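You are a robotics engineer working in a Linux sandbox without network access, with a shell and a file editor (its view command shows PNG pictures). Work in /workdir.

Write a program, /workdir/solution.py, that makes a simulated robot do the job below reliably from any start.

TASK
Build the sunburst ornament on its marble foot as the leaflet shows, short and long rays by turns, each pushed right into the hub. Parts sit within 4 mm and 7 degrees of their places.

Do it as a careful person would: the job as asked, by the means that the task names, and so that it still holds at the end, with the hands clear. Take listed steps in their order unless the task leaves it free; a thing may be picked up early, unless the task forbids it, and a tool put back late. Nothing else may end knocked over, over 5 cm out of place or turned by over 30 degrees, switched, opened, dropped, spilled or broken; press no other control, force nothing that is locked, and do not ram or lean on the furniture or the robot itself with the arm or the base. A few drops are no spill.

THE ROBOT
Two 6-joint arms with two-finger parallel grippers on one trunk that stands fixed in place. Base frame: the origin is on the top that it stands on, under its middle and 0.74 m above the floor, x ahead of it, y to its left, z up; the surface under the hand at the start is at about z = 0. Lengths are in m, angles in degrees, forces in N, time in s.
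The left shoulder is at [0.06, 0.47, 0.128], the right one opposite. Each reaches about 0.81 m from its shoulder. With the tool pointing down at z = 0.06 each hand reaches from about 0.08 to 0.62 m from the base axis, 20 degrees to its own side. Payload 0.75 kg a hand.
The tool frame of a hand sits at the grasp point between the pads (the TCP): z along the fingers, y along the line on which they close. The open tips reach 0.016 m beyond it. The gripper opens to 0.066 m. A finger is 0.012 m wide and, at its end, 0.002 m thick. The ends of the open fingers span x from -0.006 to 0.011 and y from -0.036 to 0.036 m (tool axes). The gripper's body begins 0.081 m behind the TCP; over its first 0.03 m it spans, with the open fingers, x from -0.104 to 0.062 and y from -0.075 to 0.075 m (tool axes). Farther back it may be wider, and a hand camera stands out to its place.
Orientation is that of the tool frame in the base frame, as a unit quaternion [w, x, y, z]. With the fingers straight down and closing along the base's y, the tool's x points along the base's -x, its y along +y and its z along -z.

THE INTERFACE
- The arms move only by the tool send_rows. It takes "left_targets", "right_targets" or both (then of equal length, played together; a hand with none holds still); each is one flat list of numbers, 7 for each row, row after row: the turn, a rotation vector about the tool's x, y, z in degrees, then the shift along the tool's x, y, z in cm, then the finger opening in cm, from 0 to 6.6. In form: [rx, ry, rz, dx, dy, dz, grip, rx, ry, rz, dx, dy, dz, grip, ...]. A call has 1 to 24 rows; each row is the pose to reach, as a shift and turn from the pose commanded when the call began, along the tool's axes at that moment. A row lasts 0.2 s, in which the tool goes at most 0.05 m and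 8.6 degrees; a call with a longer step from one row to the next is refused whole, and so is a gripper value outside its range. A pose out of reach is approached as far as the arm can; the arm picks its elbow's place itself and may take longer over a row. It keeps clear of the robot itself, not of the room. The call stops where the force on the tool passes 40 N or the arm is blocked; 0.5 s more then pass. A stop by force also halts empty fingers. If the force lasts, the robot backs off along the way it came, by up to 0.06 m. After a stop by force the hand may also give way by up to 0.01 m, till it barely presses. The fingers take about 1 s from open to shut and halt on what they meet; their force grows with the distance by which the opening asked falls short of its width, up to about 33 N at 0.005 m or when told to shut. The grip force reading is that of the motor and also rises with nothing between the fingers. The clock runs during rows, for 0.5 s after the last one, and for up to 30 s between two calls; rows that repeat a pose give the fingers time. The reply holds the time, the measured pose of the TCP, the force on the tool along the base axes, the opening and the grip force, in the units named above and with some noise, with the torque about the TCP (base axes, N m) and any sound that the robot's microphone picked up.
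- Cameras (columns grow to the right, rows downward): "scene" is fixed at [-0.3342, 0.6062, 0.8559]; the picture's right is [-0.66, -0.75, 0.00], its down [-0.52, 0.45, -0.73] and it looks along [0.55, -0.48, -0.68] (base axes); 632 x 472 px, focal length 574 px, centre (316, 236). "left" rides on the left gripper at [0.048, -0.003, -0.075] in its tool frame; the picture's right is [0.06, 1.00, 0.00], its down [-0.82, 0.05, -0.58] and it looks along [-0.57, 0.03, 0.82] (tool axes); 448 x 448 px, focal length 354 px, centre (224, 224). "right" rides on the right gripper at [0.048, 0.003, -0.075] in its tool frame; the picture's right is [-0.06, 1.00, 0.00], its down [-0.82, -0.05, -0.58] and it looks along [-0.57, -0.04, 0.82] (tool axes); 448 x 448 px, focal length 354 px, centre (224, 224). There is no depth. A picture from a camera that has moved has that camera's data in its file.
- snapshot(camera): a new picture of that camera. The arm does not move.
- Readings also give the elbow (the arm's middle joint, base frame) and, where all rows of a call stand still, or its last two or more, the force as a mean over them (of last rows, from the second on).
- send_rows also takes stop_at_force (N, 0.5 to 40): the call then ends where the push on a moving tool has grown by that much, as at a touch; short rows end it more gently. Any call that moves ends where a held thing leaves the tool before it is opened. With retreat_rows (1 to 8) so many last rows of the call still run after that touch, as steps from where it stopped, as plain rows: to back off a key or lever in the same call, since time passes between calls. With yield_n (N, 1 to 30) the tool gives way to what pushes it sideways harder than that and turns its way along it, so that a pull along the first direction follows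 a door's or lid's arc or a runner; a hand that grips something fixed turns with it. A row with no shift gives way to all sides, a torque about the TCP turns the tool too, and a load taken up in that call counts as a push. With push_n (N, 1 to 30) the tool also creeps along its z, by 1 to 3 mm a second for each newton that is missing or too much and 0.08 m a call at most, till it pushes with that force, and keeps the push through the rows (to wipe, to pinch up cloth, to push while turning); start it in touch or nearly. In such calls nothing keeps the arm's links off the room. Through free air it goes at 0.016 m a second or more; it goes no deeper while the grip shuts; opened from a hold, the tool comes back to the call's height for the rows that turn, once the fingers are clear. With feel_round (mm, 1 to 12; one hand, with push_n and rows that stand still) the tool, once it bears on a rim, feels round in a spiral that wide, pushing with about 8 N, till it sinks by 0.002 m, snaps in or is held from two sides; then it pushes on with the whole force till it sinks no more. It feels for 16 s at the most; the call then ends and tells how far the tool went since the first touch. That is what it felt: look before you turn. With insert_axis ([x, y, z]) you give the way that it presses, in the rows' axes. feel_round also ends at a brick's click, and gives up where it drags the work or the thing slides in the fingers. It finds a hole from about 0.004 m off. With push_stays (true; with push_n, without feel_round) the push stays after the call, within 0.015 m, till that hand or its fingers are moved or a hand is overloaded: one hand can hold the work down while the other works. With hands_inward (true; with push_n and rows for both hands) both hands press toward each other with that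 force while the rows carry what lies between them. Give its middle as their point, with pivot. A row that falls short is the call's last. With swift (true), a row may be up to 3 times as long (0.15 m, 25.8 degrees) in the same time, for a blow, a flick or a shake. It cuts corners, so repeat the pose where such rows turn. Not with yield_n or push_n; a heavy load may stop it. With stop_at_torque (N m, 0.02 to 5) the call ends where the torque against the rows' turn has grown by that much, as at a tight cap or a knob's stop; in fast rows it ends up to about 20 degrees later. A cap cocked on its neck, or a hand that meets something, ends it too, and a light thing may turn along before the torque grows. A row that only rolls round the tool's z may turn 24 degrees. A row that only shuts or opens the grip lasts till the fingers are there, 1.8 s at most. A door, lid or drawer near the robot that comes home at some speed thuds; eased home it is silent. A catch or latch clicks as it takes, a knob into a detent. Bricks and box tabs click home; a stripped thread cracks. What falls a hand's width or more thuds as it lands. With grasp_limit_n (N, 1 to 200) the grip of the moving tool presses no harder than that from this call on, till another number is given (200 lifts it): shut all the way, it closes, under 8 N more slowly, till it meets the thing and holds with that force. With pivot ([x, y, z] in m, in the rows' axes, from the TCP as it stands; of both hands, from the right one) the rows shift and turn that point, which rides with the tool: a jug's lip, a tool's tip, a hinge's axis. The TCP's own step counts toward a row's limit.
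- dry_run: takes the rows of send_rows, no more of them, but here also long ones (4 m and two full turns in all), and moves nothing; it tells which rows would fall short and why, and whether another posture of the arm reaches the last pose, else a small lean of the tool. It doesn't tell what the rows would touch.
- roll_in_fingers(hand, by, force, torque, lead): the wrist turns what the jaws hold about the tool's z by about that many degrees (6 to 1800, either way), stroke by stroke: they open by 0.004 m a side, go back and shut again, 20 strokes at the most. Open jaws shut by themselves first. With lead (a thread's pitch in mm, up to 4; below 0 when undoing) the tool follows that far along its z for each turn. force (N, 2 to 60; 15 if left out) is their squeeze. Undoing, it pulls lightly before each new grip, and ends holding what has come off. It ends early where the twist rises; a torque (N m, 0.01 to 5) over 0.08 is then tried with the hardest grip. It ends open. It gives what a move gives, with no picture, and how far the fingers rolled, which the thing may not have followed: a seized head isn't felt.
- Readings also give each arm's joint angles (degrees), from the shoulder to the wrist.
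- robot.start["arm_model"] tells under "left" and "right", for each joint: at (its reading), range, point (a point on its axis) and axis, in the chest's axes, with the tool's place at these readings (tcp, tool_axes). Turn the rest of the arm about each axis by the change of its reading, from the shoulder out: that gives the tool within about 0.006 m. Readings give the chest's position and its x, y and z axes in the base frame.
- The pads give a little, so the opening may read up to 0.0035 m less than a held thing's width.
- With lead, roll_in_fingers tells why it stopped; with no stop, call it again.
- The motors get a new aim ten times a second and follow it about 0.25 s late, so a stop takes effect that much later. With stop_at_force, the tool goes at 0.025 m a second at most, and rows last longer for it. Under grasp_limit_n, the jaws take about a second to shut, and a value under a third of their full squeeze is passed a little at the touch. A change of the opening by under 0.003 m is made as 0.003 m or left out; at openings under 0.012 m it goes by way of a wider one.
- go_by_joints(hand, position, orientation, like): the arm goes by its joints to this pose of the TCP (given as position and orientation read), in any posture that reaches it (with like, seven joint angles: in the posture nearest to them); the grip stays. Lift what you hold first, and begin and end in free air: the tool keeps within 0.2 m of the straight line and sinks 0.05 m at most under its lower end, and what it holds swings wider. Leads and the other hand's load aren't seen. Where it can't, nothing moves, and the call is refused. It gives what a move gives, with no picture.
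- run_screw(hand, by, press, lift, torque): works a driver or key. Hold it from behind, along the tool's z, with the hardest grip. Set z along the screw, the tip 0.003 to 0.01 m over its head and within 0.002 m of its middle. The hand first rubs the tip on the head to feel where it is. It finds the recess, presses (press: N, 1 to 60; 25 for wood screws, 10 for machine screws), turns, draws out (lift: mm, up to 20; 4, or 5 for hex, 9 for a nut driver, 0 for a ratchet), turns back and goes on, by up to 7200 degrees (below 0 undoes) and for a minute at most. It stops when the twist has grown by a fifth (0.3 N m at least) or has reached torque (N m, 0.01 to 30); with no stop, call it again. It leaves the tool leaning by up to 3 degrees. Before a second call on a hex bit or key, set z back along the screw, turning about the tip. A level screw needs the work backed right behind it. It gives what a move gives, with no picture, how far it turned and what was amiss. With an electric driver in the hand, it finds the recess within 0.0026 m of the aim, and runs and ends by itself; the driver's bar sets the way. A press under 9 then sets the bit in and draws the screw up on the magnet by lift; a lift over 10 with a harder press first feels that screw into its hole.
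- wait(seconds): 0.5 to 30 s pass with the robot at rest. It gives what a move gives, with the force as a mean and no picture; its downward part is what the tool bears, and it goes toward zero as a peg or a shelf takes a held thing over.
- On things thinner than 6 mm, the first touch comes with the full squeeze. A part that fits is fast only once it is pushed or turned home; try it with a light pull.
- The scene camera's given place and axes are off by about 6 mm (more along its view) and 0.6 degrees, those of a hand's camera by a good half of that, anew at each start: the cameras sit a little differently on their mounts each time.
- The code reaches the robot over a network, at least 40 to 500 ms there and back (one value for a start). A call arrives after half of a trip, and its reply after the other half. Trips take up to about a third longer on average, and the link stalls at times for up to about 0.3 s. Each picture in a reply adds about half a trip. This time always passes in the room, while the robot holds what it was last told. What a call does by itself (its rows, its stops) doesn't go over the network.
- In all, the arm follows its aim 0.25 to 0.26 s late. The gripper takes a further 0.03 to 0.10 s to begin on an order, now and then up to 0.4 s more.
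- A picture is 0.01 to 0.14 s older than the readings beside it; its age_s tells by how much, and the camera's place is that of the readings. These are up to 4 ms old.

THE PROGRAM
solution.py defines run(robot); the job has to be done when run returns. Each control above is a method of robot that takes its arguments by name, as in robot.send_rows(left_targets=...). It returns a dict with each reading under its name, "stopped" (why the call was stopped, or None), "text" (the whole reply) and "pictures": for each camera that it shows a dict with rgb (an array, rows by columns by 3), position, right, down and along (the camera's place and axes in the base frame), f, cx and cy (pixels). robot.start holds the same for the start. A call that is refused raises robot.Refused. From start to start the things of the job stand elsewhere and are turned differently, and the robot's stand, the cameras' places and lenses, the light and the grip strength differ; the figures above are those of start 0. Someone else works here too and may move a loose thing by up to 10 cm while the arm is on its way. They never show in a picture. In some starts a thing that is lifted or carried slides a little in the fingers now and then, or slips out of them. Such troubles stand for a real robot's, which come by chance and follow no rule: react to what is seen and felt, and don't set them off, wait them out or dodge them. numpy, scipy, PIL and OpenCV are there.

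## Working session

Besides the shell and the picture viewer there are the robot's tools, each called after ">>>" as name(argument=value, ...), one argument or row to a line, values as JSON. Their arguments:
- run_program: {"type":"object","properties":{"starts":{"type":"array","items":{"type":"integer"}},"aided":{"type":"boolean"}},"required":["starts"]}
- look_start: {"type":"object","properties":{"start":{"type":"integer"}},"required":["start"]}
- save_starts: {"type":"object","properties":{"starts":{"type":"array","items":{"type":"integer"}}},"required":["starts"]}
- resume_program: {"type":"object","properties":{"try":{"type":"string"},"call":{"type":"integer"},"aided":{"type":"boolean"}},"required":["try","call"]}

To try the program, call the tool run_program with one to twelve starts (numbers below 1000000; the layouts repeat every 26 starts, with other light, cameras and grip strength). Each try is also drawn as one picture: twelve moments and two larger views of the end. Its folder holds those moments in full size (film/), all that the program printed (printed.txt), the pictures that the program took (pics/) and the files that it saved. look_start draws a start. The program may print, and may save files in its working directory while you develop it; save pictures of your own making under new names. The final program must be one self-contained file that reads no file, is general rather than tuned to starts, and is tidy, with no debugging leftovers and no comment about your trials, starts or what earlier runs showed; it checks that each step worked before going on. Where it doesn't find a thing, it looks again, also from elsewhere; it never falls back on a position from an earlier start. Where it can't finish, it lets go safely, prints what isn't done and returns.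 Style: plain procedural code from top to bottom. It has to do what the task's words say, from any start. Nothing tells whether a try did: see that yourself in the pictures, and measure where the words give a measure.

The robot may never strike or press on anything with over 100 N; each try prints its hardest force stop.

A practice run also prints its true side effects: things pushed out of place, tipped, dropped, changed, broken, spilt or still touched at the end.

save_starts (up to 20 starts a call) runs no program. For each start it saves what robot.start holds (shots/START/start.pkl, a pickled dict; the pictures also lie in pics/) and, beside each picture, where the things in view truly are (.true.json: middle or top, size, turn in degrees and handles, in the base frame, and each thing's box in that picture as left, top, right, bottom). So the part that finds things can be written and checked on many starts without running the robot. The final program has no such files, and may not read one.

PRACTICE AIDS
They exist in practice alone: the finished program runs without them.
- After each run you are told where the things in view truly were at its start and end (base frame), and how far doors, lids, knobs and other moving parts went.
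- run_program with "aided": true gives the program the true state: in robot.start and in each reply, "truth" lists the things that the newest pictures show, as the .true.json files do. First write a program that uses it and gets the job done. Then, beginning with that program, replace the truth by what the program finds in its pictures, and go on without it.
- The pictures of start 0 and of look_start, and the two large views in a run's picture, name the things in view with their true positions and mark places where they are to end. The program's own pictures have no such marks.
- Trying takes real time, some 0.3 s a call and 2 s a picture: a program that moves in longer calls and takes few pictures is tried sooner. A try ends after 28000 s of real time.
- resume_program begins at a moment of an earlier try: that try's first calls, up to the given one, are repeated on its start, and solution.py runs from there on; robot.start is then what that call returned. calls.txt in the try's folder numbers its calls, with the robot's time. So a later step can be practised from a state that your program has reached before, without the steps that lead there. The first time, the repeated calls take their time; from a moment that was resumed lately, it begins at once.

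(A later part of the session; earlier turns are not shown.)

View /workdir/tmp/m.png

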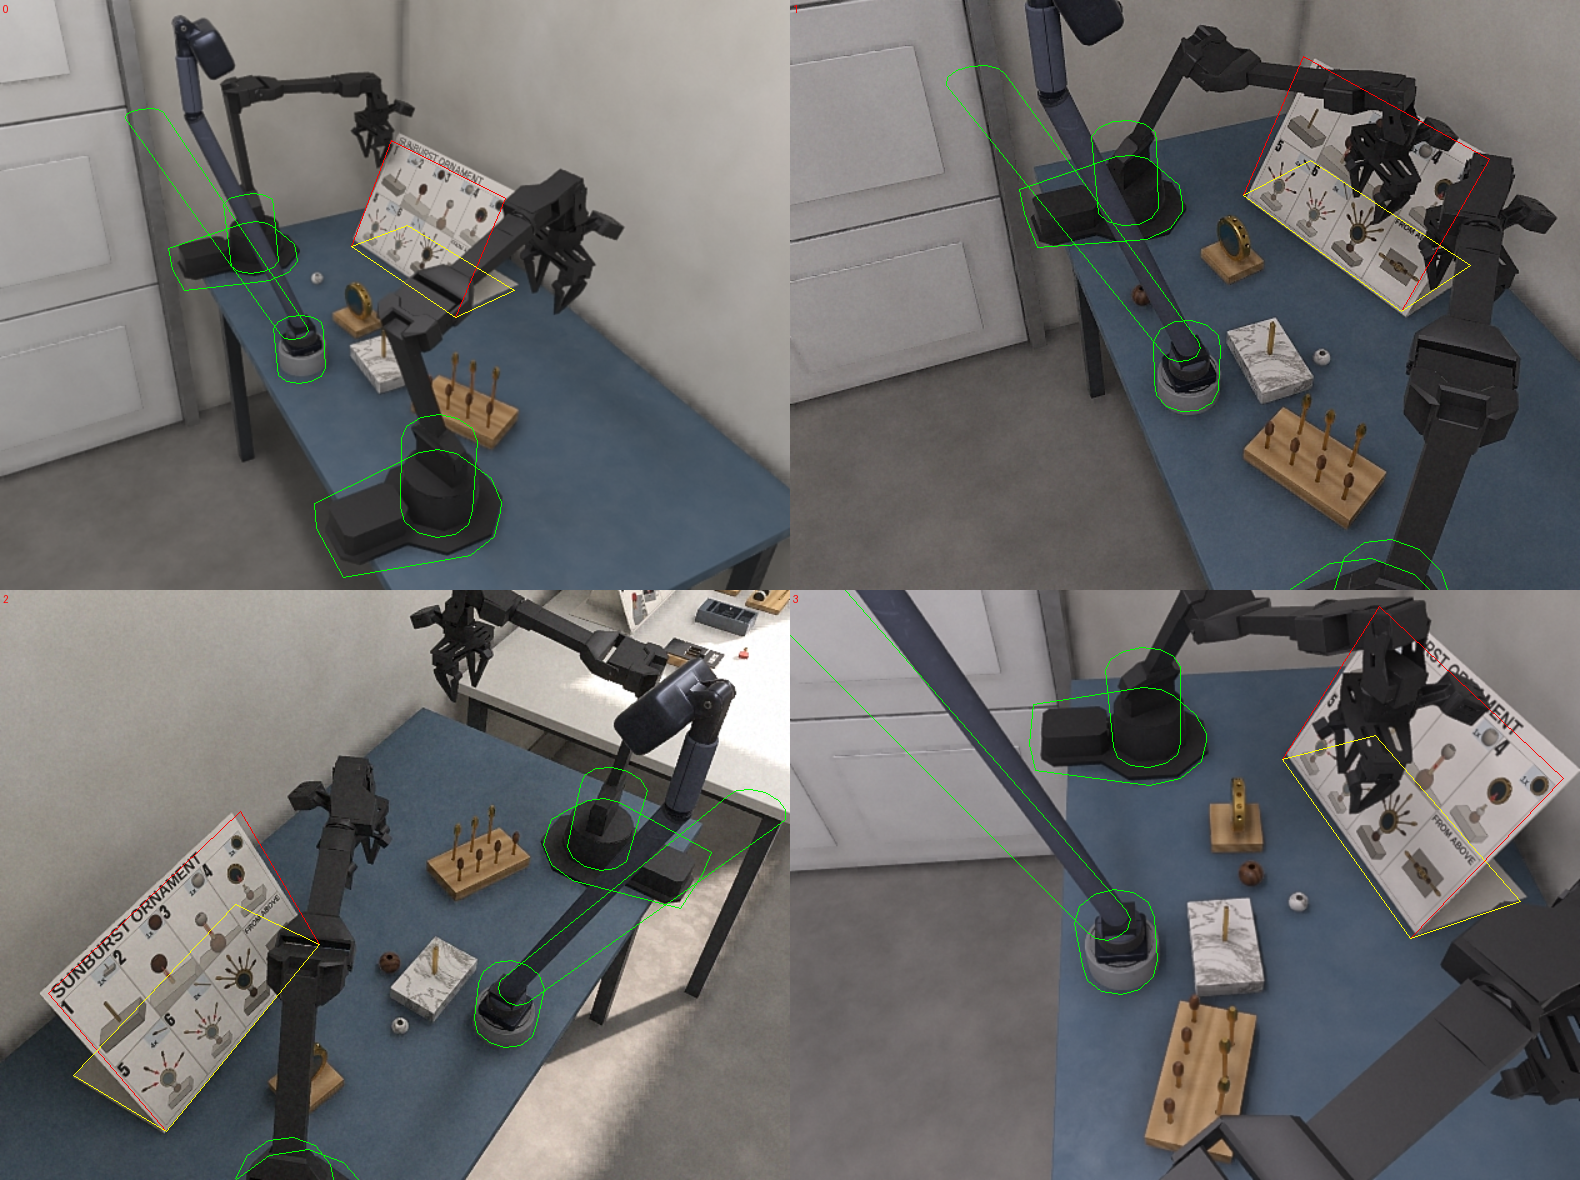

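```bash
cd /workdir; ls; ls src tmp runs; cat src/p1_shapes.py
```

```text
pics
runs
shots
solution.py
src
start0
tmp
runs:
002_start1
004_start0
005_start0
006_start0
006_start21
007_start0
008_start0
009_start0
010_start0
011_start0
012_start0

src:
p1_shapes.py

tmp:
V12.pkl
X0.pkl
cal1.py
cal2.py
cal3.py
cal4.py
e1.py
e2.py
e3.py
e4.py
e5.py
e6.py
e7.py
geo.py
kin.py
lib0.py
lib1.py
m.png
mont.py
ov.py
ov0.png
ov1.png
ov2.png
plot.py
sc.py
t.py
vis0.py
"""Builds the sunburst ornament: two beads and the hub on the foot's post, then the rays.

The hand cameras fit the parts' known outlines; the same fits calibrate both arms as the
job goes on. Every move is planned in joint space against a model of the bench.
"""
from types import SimpleNamespace

import cv2
import numpy as np
from scipy.spatial import ConvexHull
from scipy.spatial.transform import Rotation

MM, DEG = 0.001, np.pi / 180
X, Y, Z = np.eye(3)
HANDS = ("left", "right")
SIDE = {"left": 1, "right": -1}
OTHER = {"left": "right", "right": "left"}
rng = np.random.default_rng(0)


class Failed(Exception):
    """A step did not work; the message says which."""


# ---------------------------------------------------------------- poses (4 x 4, stackable)

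def shift(offset):
    offset = np.asarray(offset, float)
    pose = np.tile(np.eye(4), offset.shape[:-1] + (1, 1))
    pose[..., :3, 3] = offset
    return pose


def turn(axis, angle):
    """A turn about the x, y or z axis (0, 1, 2)."""
    pose = np.tile(np.eye(4), np.shape(angle) + (1, 1))
    i, j = (axis + 1) % 3, (axis + 2) % 3
    pose[..., i, i] = pose[..., j, j] = np.cos(angle)
    pose[..., j, i] = np.sin(angle)
    pose[..., i, j] = -np.sin(angle)
    return pose


def inverse(pose):
    out = pose.copy()
    out[..., :3, :3] = np.swapaxes(pose[..., :3, :3], -1, -2)
    out[..., :3, 3:] = -out[..., :3, :3] @ pose[..., :3, 3:]
    return out


def carry(pose, points):
    return points @ np.swapaxes(pose[..., :3, :3], -1, -2) + pose[..., None, :3, 3]


def from_twist(twist):
    """The pose for a rotation vector followed by a shift."""
    pose = shift(twist[..., 3:])
    pose[..., :3, :3] = Rotation.from_rotvec(twist[..., :3]).as_matrix()
    return pose


def to_twist(pose):
    return np.concatenate([Rotation.from_matrix(pose[..., :3, :3]).as_rotvec(), pose[..., :3, 3]], -1)


def adjoint(pose):
    """Takes a small twist from the pose's own axes to its parent's."""
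    rot = pose[:3, :3]
    return np.block([[rot, np.zeros((3, 3))], [np.cross(pose[:3, 3], rot.T).T, rot]])


def unit(v):
    return v / (np.linalg.norm(v, axis=-1, keepdims=True) + 1e-12)


def aimed(origin, z_axis, x_hint):
    """Poses at origin with the given z axis, and x as near to the hint as can be."""
    z_axis = unit(z_axis)
    y_axis = unit(np.cross(z_axis, x_hint))
    pose = shift(origin)
    pose[..., :3, :3] = np.stack([np.cross(y_axis, z_axis), y_axis, z_axis], -1)
    return pose


# ---------------------------------------------------------------- the arms

UPPER_ARM, FOREARM, WRIST_TO_TCP = np.array([0.0596, 0, 0.3]), 0.3, 0.1997
JOINT_AXES = (2, 1, 1, 0, 1, 0)
SHOULDER = {hand: shift([0.06, 0.47 * SIDE[hand], 0.128]) for hand in HANDS}
CAMERA = {hand: turn(2, -3.465 * DEG * SIDE[hand]) @ shift([0.048, 0, -0.075])
          @ turn(1, -35.13 * DEG) @ turn(2, 90 * DEG) for hand in HANDS}
# The robot stops its first joint short of its own base; the wrist is kept bent one way.
JOINT_LOW = {"left": np.array([-76.2, -100, 22, -170, 14, -170]) * DEG,
             "right": np.array([-60, -100, 22, -170, 14, -170]) * DEG}
JOINT_HIGH = {"left": np.array([60, 67, 172, 170, 122, 170]) * DEG,
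              "right": np.array([76.2, 67, 172, 170, 122, 170]) * DEG}


def link_poses(shoulder, q):
    """The pose after each of the six joints, and last the tool's."""
    offsets = (0 * X, 0 * X, UPPER_ARM, FOREARM * X, 0 * X, 0 * X)
    angles = q - 90 * DEG * np.eye(6)[2]
    poses = [shoulder]
    for k in range(6):
        poses.append(poses[-1] @ shift(offsets[k]) @ turn(JOINT_AXES[k], angles[..., k]))
    return poses[1:] + [poses[-1] @ shift(WRIST_TO_TCP * X) @ turn(1, 90 * DEG)]


def joint_angles(shoulder, tool):
    """The joint angles that give these tool poses, NaN where they are too far away."""
    tool = inverse(shoulder) @ tool
    x, y, z = np.moveaxis(tool[..., :3, 3] - WRIST_TO_TCP * tool[..., :3, 2], -1, 0)
    out, upper = np.hypot(x, y), np.linalg.norm(UPPER_ARM)
    far = np.hypot(out, z)
    cosine = (upper ** 2 + far ** 2 - FOREARM ** 2) / (2 * upper * far)
    rise = np.arctan2(z, out) + np.arccos(np.where(np.abs(cosine) < 1, cosine, np.nan))
    waist, lean = np.arctan2(y, x), np.arctan2(UPPER_ARM[2], UPPER_ARM[0]) - rise
    pitch = -np.arctan2(z - upper * np.sin(rise), out - upper * np.cos(rise))
    wrist = inverse(turn(2, waist) @ turn(1, pitch)) @ tool @ turn(1, -90 * DEG)
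    return np.stack([waist, lean, pitch - lean + 90 * DEG,
                     np.arctan2(wrist[..., 1, 0], -wrist[..., 2, 0]),
                     np.arccos(np.clip(wrist[..., 0, 0], -1, 1)),
                     np.arctan2(wrist[..., 0, 1], wrist[..., 0, 2])], -1)


def joint_twists(shoulder, q):
    """Columns: the twist of the tool, in its own axes, for each joint."""
    poses = link_poses(shoulder, q)
    return np.stack([adjoint(inverse(poses[6]) @ poses[k])[:, JOINT_AXES[k]] for k in range(6)], 1)


# ---------------------------------------------------------------- solids and outlines

def solid(points):
    """A convex body as its bounding planes, with a ball that holds it."""
    planes = np.unique(ConvexHull(points).equations.round(6), axis=0)
    centre = (points.min(0) + points.max(0)) / 2
    return planes, centre, np.linalg.norm(points - centre, axis=1).max()


def placed(pose, body):
    planes, centre, reach = body
    return planes @ inverse(pose), pose[:3, :3] @ centre + pose[:3, 3], reach


def corners(low, high):
    return np.array([[x, y, z] for x in (low[0], high[0]) for y in (low[1], high[1]) for z in (low[2], high[2])])


def spun(profile, sides=12):
    """Points of a profile of (radius, height) turned about z."""
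    angles = np.arange(sides) * 2 * np.pi / sides
    return np.array([[r * np.cos(a), r * np.sin(a), z] for r, z in profile for a in angles])


def balls_along(start, end, radius):
    """A row of balls (x, y, z, radius) that covers a rod."""
    count = 1 + int(np.ceil(np.linalg.norm(np.subtract(end, start)) / (1.1 * radius)))
    return np.column_stack([np.linspace(start, end, count), np.full(count, radius)])


def edge(start, end, step, weight):
    """Outline rows (point, direction, weight) along a straight edge."""
    count = max(1, int(np.linalg.norm(end - start) / step))
    along = (np.arange(count)[:, None] + 0.5) / count
    return np.column_stack([start + along * (end - start), np.tile([*unit(end - start), weight], (count, 1))])


def ring(radius, height, step, weight=1.0):
    count = max(10, int(2 * np.pi * radius / step))
    angles = np.arange(count) * 2 * np.pi / count
    cos, sin, one = np.cos(angles), np.sin(angles), np.ones(count)
    return np.column_stack([radius * cos, radius * sin, height * one, -sin, cos, 0 * one, weight * one])


def moved(pose, rows):
    return np.column_stack([carry(pose, rows[:, :3]), rows[:, 3:6] @ pose[:3, :3].T, rows[:, 6]])


def box_outline(eye, box, step, crease=0.3):
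    """The edges of a box that show from the eye, without the shaded ones at its bottom."""
    facing = [eye < box[0], eye > box[1]]
    rows = [np.zeros((0, 7))]
    for a, i, j in np.ndindex(3, 2, 2):
        b, c = (a + 1) % 3, (a + 2) % 3
        start, end = box[0].copy(), box[1].copy()
        start[[b, c]] = end[[b, c]] = box[i, b], box[j, c]
        faces = int(facing[i][b]) + int(facing[j][c])
        if faces and end[2] > box[0, 2]:
            rows.append(edge(start, end, step, 1.0 if faces == 1 else crease))
    return np.vstack(rows)


def spun_outline(eye, profile, step, crease=0.3):
    """The outline of a convex profile turned about z."""
    normals = unit(np.diff(profile, axis=0)[:, ::-1] * [1, -1])
    off_axis, bearing = np.hypot(*eye[:2]) + 1e-9, np.arctan2(eye[1], eye[0])
    rows = [np.zeros((0, 7))]
    for k in range(1, len(normals)):
        circle = ring(*profile[k], step)
        outward = circle[:, :2] @ eye[:2] / profile[k, 0] - profile[k, 0]
        faces = sum(n[0] * outward + n[1] * (eye[2] - profile[k, 1]) > 0 for n in normals[k - 1:k + 1])
        sharp = normals[k - 1] @ normals[k] < 0.75
        circle[:, 6] = (faces == 1) + (faces == 2) * sharp * crease
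        rows.append(circle)
    for (r0, z0), (r1, z1), normal in zip(profile, profile[1:], normals):
        cosine = (r0 - normal[1] * (eye[2] - z0) / normal[0]) / off_axis if normal[0] > 0.05 else 2
        for side in (-1, 1) if abs(cosine) < 1 else ():
            out = turn(2, bearing + side * np.arccos(cosine))[:3, 0]
            rows.append(edge(r0 * out + z0 * Z, r1 * out + z1 * Z, step, 1.0))
    return np.vstack(rows)


# ---------------------------------------------------------------- the kit

FOOT_BOX = np.array([[-70, -45, 2], [70, 45, 31.6]]) * MM
POST_BOX = np.array([[-4, -3, 31.6], [4, 3, 103.6]]) * MM
POST_TOP, FOOT_TOP = 105 * MM, 32 * MM
BLOCKS = {"hub holder": np.array([[-45, -40, 0], [45, 40, 22.1]]) * MM,
          "ray holder": np.array([[-90.2, -50.2, 0], [90.2, 50.2, 28.5]]) * MM}
BEADS = {"large bead": (19.2 * MM, 15.9 * MM), "small bead": (14 * MM, 10.6 * MM)}  # radius, half height
BORE = 5.4 * MM
HUB_RADIUS, HUB_HALF, HUB_FLAT, HUB_GLASS = 42 * MM, 9 * MM, 40 * MM, 31.4 * MM
HUB_PROFILE = np.array([[0, -9], [40, -9], [42, -7], [42, 7], [40, 9], [0, 9]]) * MM
HUB_ON_HOLDER = shift([0, 0, 62.5 * MM])
SOCKET_PITCH, SOCKET_RADIUS, SOCKET_DEPTH = 24 * DEG, 3.35 * MM, 15 * MM
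RAY_LENGTH = {"short ray": 80 * MM, "long ray": 115 * MM}
RAY_RADIUS, HEAD_LENGTH = 2.9 * MM, 28.7 * MM
HEAD_PROFILE = np.array([[2.9, -28.7], [6.4, -22], [6.4, -8], [3, 0], [0, 0]]) * MM
RAY_SLOTS = {"short ray": [np.array([x, -26, 8.8]) * MM for x in (-66, -22, 22, 66)],
             "long ray": [np.array([x, 26, 8.8]) * MM for x in (-44, 0, 44)]}
LEAFLET_FACE = np.array([[-210, -96, 0], [210, -96, 0], [210, 38, 265], [-210, 38, 265]]) * MM


def kind_of(name):
    return name.rstrip(" 0123456789")


def shaft_profile(kind):
    neck = RAY_LENGTH[kind] - HEAD_LENGTH
    return np.array([[0, 0], [RAY_RADIUS - 0.8 * MM, 0], [RAY_RADIUS, 0.8 * MM], [RAY_RADIUS, neck]])


def outline(kind, eye):
    """The edges that a thing shows to an eye, both in its own axes. A ray's origin is its tip."""
    step = 0.009 * max(np.linalg.norm(eye), 0.1)
    if kind == "foot":
        rows = [box_outline(eye, FOOT_BOX, step), box_outline(eye, POST_BOX, step, 0)]
    elif kind in BLOCKS:
        rows = [box_outline(eye, BLOCKS[kind], step)]
    elif kind in BEADS:
        radius, half = BEADS[kind]
        far = np.linalg.norm(eye)
        rim = ring(radius * np.sqrt(1 - (radius / far) ** 2), radius ** 2 / far, step)
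        rim = moved(aimed(0 * Z, eye, np.array([0.6, 0.7, 0.4])), rim)
        rows = [rim[np.abs(rim[:, 2]) < half - MM]]
        if abs(eye[2]) > half + 0.2 * far:
            rows.append(ring(BORE, np.sign(eye[2]) * half, 0.6 * step))
    elif kind == "hub":
        upright = turn(0, 90 * DEG)
        rim = moved(upright, spun_outline(eye @ upright[:3, :3], HUB_PROFILE, step, 0.15))
        rows = [rim[rim[:, 2] > 3 * MM - HUB_FLAT]]
        if abs(eye[1]) > 0.3 * np.linalg.norm(eye):
            rows.append(moved(upright, ring(HUB_GLASS, -np.sign(eye[1]) * (HUB_HALF + 0.2 * MM), step)))
        for socket in turn(1, np.arange(-3, 4) * SOCKET_PITCH):
            if unit(eye - HUB_RADIUS * socket[:3, 2]) @ socket[:3, 2] > 0.7:
                rows.append(moved(socket, ring(SOCKET_RADIUS, HUB_RADIUS - MM, 0.7 * step)))
    else:
        rows = [spun_outline(eye, HEAD_PROFILE + [0, RAY_LENGTH[kind]], step),
                spun_outline(eye, shaft_profile(kind), step, 0)]
    rows = np.vstack(rows)
    return rows[rows[:, 6] > 0]


def bead_profile(radius, half):
    return [(np.sqrt(radius ** 2 - z ** 2), z) for z in np.linspace(-half, half, 5)]


def hub_points():
    points = carry(turn(0, 90 * DEG), spun(HUB_PROFILE[1:-1], 24))
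    return np.maximum(points, [-1, -1, -HUB_FLAT])


SOLIDS = {
    "foot": [solid(corners(*FOOT_BOX)), solid(corners(POST_BOX[0], POST_BOX[1] + 1.4 * MM * Z))],
    "hub holder": [solid(corners(*BLOCKS["hub holder"])), solid(corners([-0.004, -0.003, 0], [0.004, 0.003, 0.038]))],
    "ray holder": [solid(corners(*BLOCKS["ray holder"]))],
    "leaflet": [solid(np.vstack([LEAFLET_FACE, LEAFLET_FACE[:2] * [1, -1, 1]]))],
    "hub": [solid(hub_points())],
    **{kind: [solid(spun(bead_profile(*BEADS[kind])))] for kind in BEADS},
    **{kind: [solid(spun(HEAD_PROFILE[:-1] + [0, length], 8)), solid(spun(shaft_profile(kind)[1:], 8))]
       for kind, length in RAY_LENGTH.items()},
}
BALLS = {
    "hub": np.vstack([balls_along(0.033 * out, -0.033 * out, HUB_HALF + MM)
                      for out in turn(1, np.arange(8) * np.pi / 8)[:, :3, 0]]),
    **{kind: np.array([[0, 0, 0, BEADS[kind][0]]]) for kind in BEADS},
    **{kind: np.vstack([balls_along(0.004 * Z, (length - HEAD_LENGTH) * Z, 0.004),
                        balls_along((length - 0.022) * Z, (length - 0.007) * Z, 0.007)])
       for kind, length in RAY_LENGTH.items()},
}


# ---------------------------------------------------------------- the robot's shape

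PAD_X = 3 * MM  # the fingers' middle lies this far along the tool's x
FINGER_LEVELS = np.array([[17, 4.8, 1.5], [-48, 29, 21], [-72, 21, 22]]) * MM  # z, half width, thickness
HAND_BOXES = np.array([[[-20, -76, -98], [38, 76, -72]], [[-38, -20, -135], [16, 20, -85]],
                       [[-115, -23, -138], [-60, 23, -94]], [[-62, -15, -133], [-38, 15, -112]]]) * MM
CAMERA_BALL = np.array([[55, 0, -82, 12]]) * MM


def finger_points(opening, side):
    return np.array([[PAD_X + across * half, side * (opening / 2 + out * thick), z]
                     for z, half, thick in FINGER_LEVELS for across in (-1, 1) for out in (0, 1)])


def hand_balls(opening):
    """Balls that fill the gripper, in tool axes; those of its body are a little too large."""
    rows = [CAMERA_BALL + [0, 0, 0, 2 * MM], balls_along([-0.011, 0, -0.115], [0, 0, -0.2], 0.034)]
    rows += [balls_along([x, -0.066, -0.085], [x, 0.066, -0.085], 0.018) for x in (-0.009, 0.009, 0.027)]
    rows += [balls_along([-0.098, y, -0.111], [-0.05, y, -0.125], 0.022) for y in (-0.008, 0.008)]
    for z in np.array([15.5, 13, 10, 6, 1, -5, -13, -23, -35, -48, -62]) * MM:
        half, thick = (np.interp(-z, -FINGER_LEVELS[:, 0], FINGER_LEVELS[:, k]) for k in (1, 2))
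        radius = max(0.58 * thick, 1.6 * MM)
        for y in np.array([-1, 1]) * (opening + thick) / 2:
            count = int(np.ceil(min(half / radius, 3))) + 1
            rows.append([[PAD_X + x, y, z, radius] for x in np.linspace(-1, 1, count) * (half - 0.8 * radius)])
    return np.vstack(rows)


def rod(start, end, radius):
    length = np.linalg.norm(np.subtract(end, start))
    pose = aimed(np.array(start), np.subtract(end, start), np.array([0.3, 0.9, 0.1]))
    return placed(pose, solid(spun([(radius, 0), (radius, length)], 8)))


def fixtures():
    """The bench top, the mast between the arms and the arms' bases."""
    bodies = [solid(corners([-1, -1, -0.1], [1, 1, 0])), rod([0, 0, 0], [0, 0, 0.1], 0.052),
              rod([-0.01, 0, 0.1], [-0.23, 0, 0.6], 0.03)]
    for hand in HANDS:
        ground = shift(SHOULDER[hand][:3, 3] * [1, 1, 0])
        plate = np.vstack([spun([(0.11, 0), (0.11, 0.02), (0.062, 0.08)]), corners([-0.2, -0.055, 0], [0, 0.055, 0.06])])
        bodies += [placed(ground, solid(plate)), placed(ground, solid(spun([(0.062, 0), (0.062, 0.16)])))]
    return bodies


FIXTURES = fixtures()
```

```bash
cd /workdir; cat tmp/lib1.py; cat tmp/vis0.py; cat shots/0/pics/000_scene.true.json | head -150
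```

```text
def goq(h,q1,g=None,hold=2,speed=1.0):
    """joint-space line from the commanded pose"""
    p0,R0=S.cmd[h]; qm=joints(S.r,h); q0=ik(h,p0,R0,qm[4]<0)
    if q0 is None: q0=qm
    g=S.g[h] if g is None else g
    P=[fk(h,q0+(q1-q0)*s) for s in np.linspace(0,1,201)]
    c=np.cumsum([0]+[max(np.linalg.norm(a[0]-b[0])/0.04,np.degrees(Rot.from_matrix(a[1].T@b[1]).magnitude())/7.5) for a,b in zip(P,P[1:])])/speed
    n=max(1,int(np.ceil(c[-1]))); ss=np.interp(np.linspace(0,c[-1],n+1)[1:],c,np.linspace(0,1,201))
    W=[fk(h,q0+(q1-q0)*s) for s in ss]; W+=[W[-1]]*hold
    while W:
        part,W=W[:20],W[20:]; p0,R0=S.cmd[h]; rows=[]
        for p,R in part: rows+=list(Rot.from_matrix(R0.T@R).as_rotvec(degrees=True))+list(100*R0.T@(p-p0))+[g]
        S.r=S.robot.send_rows(**{h+'_targets':[float(x) for x in rows]}); S.cmd[h]=part[-1]; S.g[h]=g
        if S.r['stopped'] or 'out of reach' in S.r['text']:
            print('TROUBLE',S.r['stopped'],[l for l in S.r['text'].split('\n') if 'reach' in l]); S.cmd[h]=pose(S.r,h); return False
    return True
GP=np.array([[x,y,z] for x in(-0.104,-0.02,0.062) for y in(-0.075,0,0.075) for z in(-0.081,-0.13)]+[[0,y,z] for y in(-0.04,0.04) for z in(0.016,-0.04)])
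def clear(h,q):
    p,R=fk(h,q); P=p+GP@R.T
    if P[:,2].min()<0.145: return False
    if np.any((P[:,0]>0.30)&(P[:,1]>0.1)&(P[:,2]<0.30)): return False
    if np.any(np.hypot(P[:,0]+0.2*P[:,2],P[:,1])<0.06): return False
    if np.any(np.hypot(P[:,0]-0.06,P[:,1]-BASE[h][1])<0.14): return False
    return True
def pathclear(h,q0,q1): return all(clear(h,q0+(q1-q0)*s) for s in np.linspace(0.1,1,15))
def qfine(r,h):
    q0=joints(r,h); p,R=pose(r,h); p1,R1,a,c=chain(h,q0); J=jac(h,q0)
    Je=np.zeros((3,6)); Je[:,:2]=np.cross(a[:2],c[2]-c[:2]).T
    A=np.vstack([J[:3]/0.00012,J[3:]/0.0008,np.eye(6)/0.0006]); b=np.r_[(p-p1)/0.00012,Rot.from_matrix(R@R1.T).as_rotvec()/0.0008,np.zeros(6)]
    return q0+np.linalg.lstsq(A,b,rcond=None)[0]
def sendq(h,qs,g=None,**kw):
    p0,R0=S.cmd[h]; rows=[]; g=S.g[h] if g is None else g
    for q in qs:
        p,R=fk(h,q); rows+=list(Rot.from_matrix(R0.T@R).as_rotvec(degrees=True))+list(100*R0.T@(p-p0))+[g]
    S.r=S.robot.send_rows(**{h+'_targets':[float(x) for x in rows]},**kw); S.cmd[h]=(p,R); S.g[h]=g
    if S.r['stopped'] or 'out of reach' in S.r['text']:
        print('TROUBLE',S.r['stopped'],[l for l in S.r['text'].split('\n') if 'reach' in l]); S.cmd[h]=pose(S.r,h)
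    return qfine(S.r,h)
import numpy as np, cv2
from scipy.spatial.transform import Rotation as Rot
from scipy.ndimage import map_coordinates
from kin import *
def camof(c):
    R=np.stack([c['right'],c['down'],c['along']],1); u,_,v=np.linalg.svd(R)
    return np.array(c['position'],float),u@v
def proj(c,t,R,P):
    X=(P-t)@R; return X[...,:2]/X[...,2:]*c['f']+[c['cx']-0.5,c['cy']-0.5]
def line(a,b,step=0.003,trim=0.002):
    L=np.linalg.norm(b-a); n=max(2,int(L/step)); s=np.linspace(trim/L,1-trim/L,n)[:,None]
    return a+(b-a)*s,np.tile((b-a)/L,(n,1))
def box_edges(eye,lo,hi,step=0.003,bottom=True):
    P=[];T=[];K=[]
    B=[np.array(lo,float),np.array(hi,float)]
    front=[[eye[a]<lo[a],eye[a]>hi[a]] for a in range(3)]
    for a in range(3):
        b,c=(a+1)%3,(a+2)%3
        for i in(0,1):
            for j in(0,1):
                k=int(front[b][i])+int(front[c][j])
                if k==0: continue
                p=np.zeros(3);p[b]=B[i][b];p[c]=B[j][c];q=p.copy();p[a]=lo[a];q[a]=hi[a]
                bot=a!=2 and p[2]==lo[2]
                if bot and not bottom: continue
                x,t=line(p,q,step);P.append(x);T.append(t);K+=[k+2*bot]*len(x)
    return np.vstack(P),np.vstack(T),np.array(K)
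def profile(img,uv,n,r,step=0.5,wide=1.2):
    s=np.arange(-r-1,r+1.01,step); t=np.stack([-n[:,1],n[:,0]],1); acc=0
    for w in(-wide,0,wide):
        X=(uv[:,None]+s[None,:,None]*n[:,None]+w*t[:,None]).astype(np.float32)
        acc=acc+cv2.remap(img,X[...,0],X[...,1],cv2.INTER_LINEAR,borderMode=cv2.BORDER_REPLICATE)
    acc=acc/3
    return s[1:-1],np.linalg.norm(acc[:,2:]-acc[:,:-2],axis=2),acc[:,1:-1]
def peaks(s,g,sig):
    ok=(g[:,1:-1]>=g[:,:-2])&(g[:,1:-1]>g[:,2:])
    sc=np.where(ok,np.sqrt(g[:,1:-1])*np.exp(-0.5*(s[1:-1]/sig)**2),0); k=sc.argmax(1)+1; i=np.arange(len(g))
    a,b,c=g[i,k-1],g[i,k],g[i,k+1]; d=0.5*(a-c)/np.minimum(a-2*b+c,-1e-6)
    return s[k]+np.clip(d,-1,1)*(s[1]-s[0]),np.where(sc.max(1)>0,b,0)
def prep(rgb): return cv2.GaussianBlur(rgb.astype(np.float32),(0,0),0.6)
def draw(rgb,uvs,scale=2,cols=None):
    im=cv2.resize(np.ascontiguousarray(rgb),None,fx=scale,fy=scale,interpolation=cv2.INTER_CUBIC)
    for k,uv in enumerate(uvs):
        col=[(0,255,0),(255,0,0),(0,255,255),(255,0,255)][k%4]
        for u,v in uv:
            x,y=int(round((u+0.5)*scale-0.5)),int(round((v+0.5)*scale-0.5))
            if 0<=x<im.shape[1]-1 and 0<=y<im.shape[0]-1: im[y:y+2,x:x+2]=col
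    return im
{"time_s": 0.0, "things": [{"name": "large bead", "centre": [0.284, -0.04, 0.016], "size": [0.039, 0.039, 0.032], "yaw": -83.0, "tilt": 0, "foot_top_z": [0.0, 0.032], "box": [343, 234, 361, 252]}, {"name": "small bead", "centre": [-0.032, 0.208, 0.011], "size": [0.028, 0.028, 0.021], "yaw": -84.0, "tilt": 0, "foot_top_z": [0.0, 0.021], "box": [368, 404, 385, 422]}, {"name": "round hub", "centre": [0.067, 0.238, 0.064], "size": [0.084, 0.018, 0.082], "yaw": -122.0, "tilt": 0, "foot_top_z": [0.023, 0.105], "box": [297, 347, 349, 385]}, {"name": "short ray", "centre": [0.181, -0.237, 0.049], "size": [0.013, 0.013, 0.08], "yaw": -61.0, "tilt": 0, "foot_top_z": [0.009, 0.089], "box": [449, 200, 457, 224]}, {"name": "long ray", "centre": [0.237, -0.234, 0.066], "size": [0.013, 0.013, 0.115], "yaw": -61.0, "tilt": 2, "foot_top_z": [0.008, 0.124], "box": [428, 175, 439, 212]}, {"name": "short ray", "centre": [0.202, -0.276, 0.049], "size": [0.013, 0.013, 0.08], "yaw": -61.0, "tilt": 0, "foot_top_z": [0.009, 0.089], "box": [454, 188, 461, 202]}, {"name": "long ray", "centre": [0.256, -0.271, 0.066], "size": [0.013, 0.013, 0.115], "yaw": -61.0, "tilt": 2, "foot_top_z": [0.008, 0.124], "box": [433, 165, 443, 201]}, {"name": "short ray", "centre": [0.223, -0.315, 0.049], "size": [0.013, 0.013, 0.08], "yaw": -61.0, "tilt": 0, "foot_top_z": [0.009, 0.089], "box": [457, 177, 464, 190]}, {"name": "long ray", "centre": [0.281, -0.309, 0.066], "size": [0.013, 0.013, 0.115], "yaw": -61.0, "tilt": 2, "foot_top_z": [0.008, 0.124], "box": [437, 153, 444, 189]}, {"name": "short ray", "centre": [0.244, -0.353, 0.049], "size": [0.013, 0.013, 0.08], "yaw": -61.0, "tilt": 0, "foot_top_z": [0.009, 0.089], "box": [460, 166, 467, 189]}, {"name": "leaflet", "centre": [0.409, 0.375, 0.133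], "size": [0.42, 0.193, 0.265], "yaw": -92.0, "tilt": 0, "foot_top_z": [0.0, 0.265], "box": [0, 145, 269, 407]}, {"name": "ray holder", "centre": [0.235, -0.283, 0.014], "size": [0.18, 0.1, 0.028], "yaw": -61.0, "tilt": 0, "foot_top_z": [0.0, 0.029], "box": [412, 176, 472, 241]}, {"name": "marble foot", "centre": [0.14, 0.0, 0.053], "size": [0.14, 0.09, 0.105], "yaw": -90.0, "tilt": 0, "foot_top_z": [0.0, 0.105], "box": [347, 256, 430, 325]}, {"name": "hub holder", "centre": [0.067, 0.238, 0.019], "size": [0.09, 0.08, 0.038], "yaw": -122.0, "tilt": 0, "foot_top_z": [0.0, 0.038], "box": [293, 364, 353, 411]}]}
```

View /workdir/start0/pics/000_scene.png

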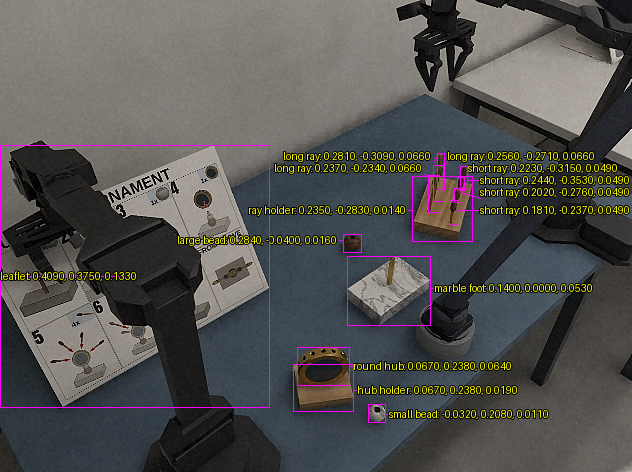

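```bash
cd /workdir; cat tmp/lib0.py; cat tmp/kin.py; cat tmp/sc.py; cat tmp/mont.py; ls runs/012_start0 runs/012_start0/pics | head -40; cat tmp/cal4.py
```

```text
import numpy as np, pickle, time
from scipy.spatial.transform import Rotation as Rot
np.set_printoptions(precision=4, suppress=True, linewidth=160)
class S: pass
def pose(r,h):
    q=r[h+'_orientation']
    return np.array(r[h+'_position'],float), Rot.from_quat([q[1],q[2],q[3],q[0]]).as_matrix()
def init(robot):
    S.robot=robot; S.r=robot.start; S.cmd={h:pose(S.r,h) for h in('left','right')}; S.g={'left':6.6,'right':6.6}; S.log=[]
def rows_to(h,p,R,g=None,step=0.03,ang=7.0,hold=0):
    p0,R0=S.cmd[h]; g=S.g[h] if g is None else g
    d=R0.T@(np.array(p)-p0); w=Rot.from_matrix(R0.T@R).as_rotvec()
    n=max(1,int(np.ceil(max(np.linalg.norm(d)/step,np.degrees(np.linalg.norm(w))/ang))))
    return n,d,w,g
def move(h,p,R=None,g=None,step=0.03,ang=7.0,hold=1,**kw):
    R=S.cmd[h][1] if R is None else R
    while True:
        n,d,w,g=rows_to(h,p,R,g,step,ang)
        m=min(n,22); rows=[]
        for k in list(range(1,m+1))+[m]*hold:
            rows+=list(np.degrees(w)*k/n)+list(100*d*k/n)+[g]
        S.r=S.robot.send_rows(**{h+'_targets':[float(x) for x in rows]},**kw)
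        p0,R0=S.cmd[h]; S.cmd[h]=(p0+R0@d*m/n,R0@Rot.from_rotvec(w*m/n).as_matrix()); S.g[h]=g
        if S.r['stopped']: print('STOP',S.r['stopped'])
        if m==n or S.r['stopped']: return S.r
def frame(z,x):
    z=np.array(z,float); z/=np.linalg.norm(z); x=np.array(x,float); x=x-z*(x@z); x/=np.linalg.norm(x)
    return np.stack([x,np.cross(z,x),z],1)
CAM={'left':np.array([0.048,-0.003,-0.075]),'right':np.array([0.048,0.003,-0.075])}
def look(h,cam,target,xdir):
    a=np.array(target,float)-cam; F=frame(a,xdir)
    R=F@Rot.from_euler('y',34.8,degrees=True).as_matrix()
    return np.array(cam)-R@CAM[h],R
def snap(c,tag=''):
    r=S.robot.snapshot(camera=c); S.log.append((tag,c,dict(r))); return r
def save():
    pickle.dump(S.log,open('log.pkl','wb'))
def err(h):
    p,R=pose(S.r,h); p0,R0=S.cmd[h]
    return (p-p0)*1000,np.degrees(Rot.from_matrix(R@R0.T).as_rotvec())
import numpy as np
from scipy.spatial.transform import Rotation as Rot
BASE={'left':np.array([0.06,0.47,0.128]),'right':np.array([0.06,-0.47,0.128])}
LO=np.radians([-175,-104,2,-175,-105,-175]); HI=np.radians([175,70,178,175,126,175])
def rx(a): c,s=np.cos(a),np.sin(a); return np.array([[1,0,0],[0,c,-s],[0,s,c]])
def ry(a): c,s=np.cos(a),np.sin(a); return np.array([[c,0,s],[0,1,0],[-s,0,c]])
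def rz(a): c,s=np.cos(a),np.sin(a); return np.array([[c,-s,0],[s,c,0],[0,0,1]])
TOOL=np.array([[0,0,1.],[0,1,0],[-1,0,0]])
L1=np.array([0.0596,0,0.3]); L2=0.3; L3=0.1997
def joints(r,h):
    a=np.radians(np.array(r[h+'_joint angles'],float))[[0,1,3,4,5,6]]
    if h=='left': a[[0,3,5]]*=-1
    return a
def chain(h,q):
    R1=rz(q[0]); R2=R1@ry(q[1]); e=BASE[h]+R2@L1
    R3=R2@ry(q[2]-np.pi/2); w=e+R3[:,0]*L2
    R4=R3@rx(q[3]); R5=R4@ry(q[4]); R6=R5@rx(q[5])
    p=w+R6[:,0]*L3
    axes=np.array([[0,0,1.],R1[:,1],R1[:,1],R3[:,0],R4[:,1],R5[:,0]]); pts=np.array([BASE[h],BASE[h],e,w,w,w])
    return p,R6@TOOL,axes,pts
def fk(h,q): return chain(h,q)[:2]
def jac(h,q):
    p,R,a,c=chain(h,q); return np.vstack([np.cross(a,p-c).T,a.T])
def ik(h,p,R,flip=False):
    w=p-R[:,2]*L3-BASE[h]; q0=np.arctan2(w[1],w[0]); r=np.hypot(w[0],w[1]); d=np.linalg.norm(w); l1=np.linalg.norm(L1)
    if d>l1+L2-1e-4 or d<0.05: return None
    el=np.arctan2(w[2],r)+np.arccos((l1*l1+d*d-L2*L2)/(2*l1*d))
    q1=np.arctan2(L1[2],L1[0])-el
    pitch=-np.arctan2(w[2]-l1*np.sin(el),r-l1*np.cos(el))
    M=(rz(q0)@ry(pitch)).T@R@TOOL.T
    s=-1 if flip else 1
    q4=s*np.arccos(np.clip(M[0,0],-1,1)); q3=np.arctan2(s*M[1,0],-s*M[2,0]); q5=np.arctan2(s*M[0,1],s*M[0,2])
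    q=np.array([q0,q1,pitch-q1+np.pi/2,q3,q4,q5])
    return q if np.all(q>LO) and np.all(q<HI) else None
import sys; sys.path.insert(0,'tmp')
from kin import *; from plot import *; import pickle,glob,re,collections
np.set_printoptions(precision=3,suppress=True,linewidth=170)
D=pickle.load(open('runs/010_start0/d.pkl','rb'))
OK=[];BAD=[];C=collections.Counter()
for k,(qs,t) in enumerate(D):
    m=re.search(r'\(row (\d+): (.*?); short by ([\d.]+) m and ([\d.]+)',t)
    if not m: OK+=list(qs[3::2]); C['ok',k<170]+=1; continue
    i=int(m[1])-1; C[m[2],k<170]+=1; OK+=list(qs[max(0,i-1)::-2]) if i else []
    if 'body' in m[2]: BAD.append((qs[i-1],qs[i],k<170,float(m[3]),float(m[4])))
if __name__=='__main__':
  print(C)
  for a,b,f,d,ang in BAD[:25]+BAD[-15:]:
    p,R,_,c=chain('right',a); print(np.degrees(a).round(),p,'z',R[:,2].round(2),'x',R[:,0].round(2),'w',c[3].round(2))
import sys
from PIL import Image,ImageDraw
def mont(fs,out,cols=3,scale=1,rot=False):
    ims=[Image.open(f).convert('RGB') if isinstance(f,str) else Image.fromarray(f) for f in fs]
    if rot: ims=[i.rotate(180) for i in ims]
    ims=[i.resize((int(i.width*scale),int(i.height*scale)),Image.BICUBIC) for i in ims]
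    w=max(i.width for i in ims);h=max(i.height for i in ims)
    cols=min(cols,len(ims))
    W=Image.new('RGB',(w*cols,h*((len(ims)+cols-1)//cols)))
    for k,i in enumerate(ims):
        ImageDraw.Draw(i).text((3,3),str(k),fill=(255,0,0)); W.paste(i,(w*(k%cols),h*(k//cols)))
    W.save(out)
if __name__=='__main__':
    mont(sys.argv[4:],'tmp/m.png',int(sys.argv[1]),float(sys.argv[2]),int(sys.argv[3]))
runs/012_start0:
calls.txt
film
film.png
log.pkl
pics
printed.txt
solution.py

runs/012_start0/pics:
000_left.json
000_left.png
000_right.json
000_right.png
000_scene.json
000_scene.png
008_left.json
008_left.png
011_left.json
011_left.png
013_left.json
013_left.png
016_left.json
016_left.png
018_left.json
018_left.png
020_left.json
020_left.png
023_left.json
023_left.png
025_left.json
025_left.png
027_left.json
027_left.png
030_left.json
030_left.png
032_left.json
032_left.png
034_left.json
034_left.png
import sys; sys.path.insert(0,'tmp')
from cal1 import *
from scipy.optimize import least_squares
def mountof(h):
    s=1 if h=='left' else -1; R=rz(-s*np.radians(3.465))@np.stack([[0,1,0],[-np.cos(0.6132),0,-np.sin(0.6132)],[-np.sin(0.6132),0,np.cos(0.6132)]],1)
    return np.array([0.04793,-s*0.0029,-0.0747]),R
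def q_of(h,c,flip=False):
    mt,mR=mountof(h); t,Rc=camof(c); R=Rc@mR.T; return ik(h,t-R@mt,R,flip)
def tool(h,q,x):
    p,R=fk(h,q+x[:6]); B=Rot.from_rotvec(x[15:18]).as_matrix(); return BASE[h]+B@(p-BASE[h])+x[12:15],B@R
def camp(h,q,x):
    mt,mR=mountof(h); p,R=tool(h,q,x); return p+R@(mt+x[6:9]),R@Rot.from_rotvec(x[9:12]).as_matrix()@mR
if __name__=='__main__':
    views,g=pickle.load(open('runs/006_start0/fit2.pkl','rb')); X={}
    for h in('left','right'):
        V=[v for v in views if v['h']==h]
        for v in V: v['q']=q_of(h,v['c']); v['L']=np.linalg.cholesky(v['A']).T
        def res(x):
            o=[]
            for v in V:
                t,R=camp(h,v['q'],x); o.append(v['L']@np.r_[t-v['t'],Rot.from_matrix(R@v['R'].T).as_rotvec()])
            return np.r_[np.concatenate(o),x/np.r_[[0.03]*6,[0.003]*3,[0.006]*3,[0.005]*3,[0.005]*3]]
        s=least_squares(res,np.zeros(18),x_scale=0.01); x=X[h]=s.x
        print(h,s.cost,'off',np.degrees(x[:6]),'mt',x[6:9]*1000,np.degrees(x[9:12]),'B',x[12:15]*1000,np.degrees(x[15:]))
        print('   sd',np.sqrt(np.diag(np.linalg.inv(s.jac.T@s.jac)))*np.r_[[57.3]*6,[1000]*3,[57.3]*3,[1000]*3,[57.3]*3])
    pickle.dump(X,open('tmp/X0.pkl','wb'))
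    L=pickle.load(open('runs/012_start0/log.pkl','rb')); G=[r for t,h,r in L if t=='grip']; O=[r for t,h,r in L if t=='own']; ims=[]
    for k,ax,off in((5,0,0),(2,1,0),(4,1,0)):
        c=G[k]['pictures']['right']; t,R=camp('right',q_of('right',c),X['right']); p,Rt=tool('left',q_of('left',O[k]['pictures']['left']),X['left'])
        print(k,G[k]['move']['left_gripper_width'],'eye in tool',Rt.T@(t-p))
        a,z=np.meshgrid(np.arange(-120,90,0.4),np.arange(-240,30,0.4)); P=np.zeros(a.shape+(3,)); P[...,ax]=a/1000; P[...,2]=z/1000
        uv=proj(c,t,R,P@Rt.T+p).astype(np.float32); im=cv2.remap((255*(c['rgb']/255.)**0.55).astype(np.uint8),uv[...,0],uv[...,1],cv2.INTER_CUBIC)
        for v in range(-240,100,20):
            col=(255,0,0) if v==0 else(0,200,0); x=int((v+120)/0.4); y=int((v+240)/0.4)
            if 0<=x<im.shape[1]: im[::3,x]=col; cv2.putText(im,str(v),(x+1,im.shape[0]-4),0,0.35,(0,0,255))
            if 0<=y<im.shape[0]: im[y,::3]=col; cv2.putText(im,str(v),(0,y-2),0,0.35,(0,0,255))
        ims.append(im)
    mont(ims,'tmp/m.png',3,1)
```

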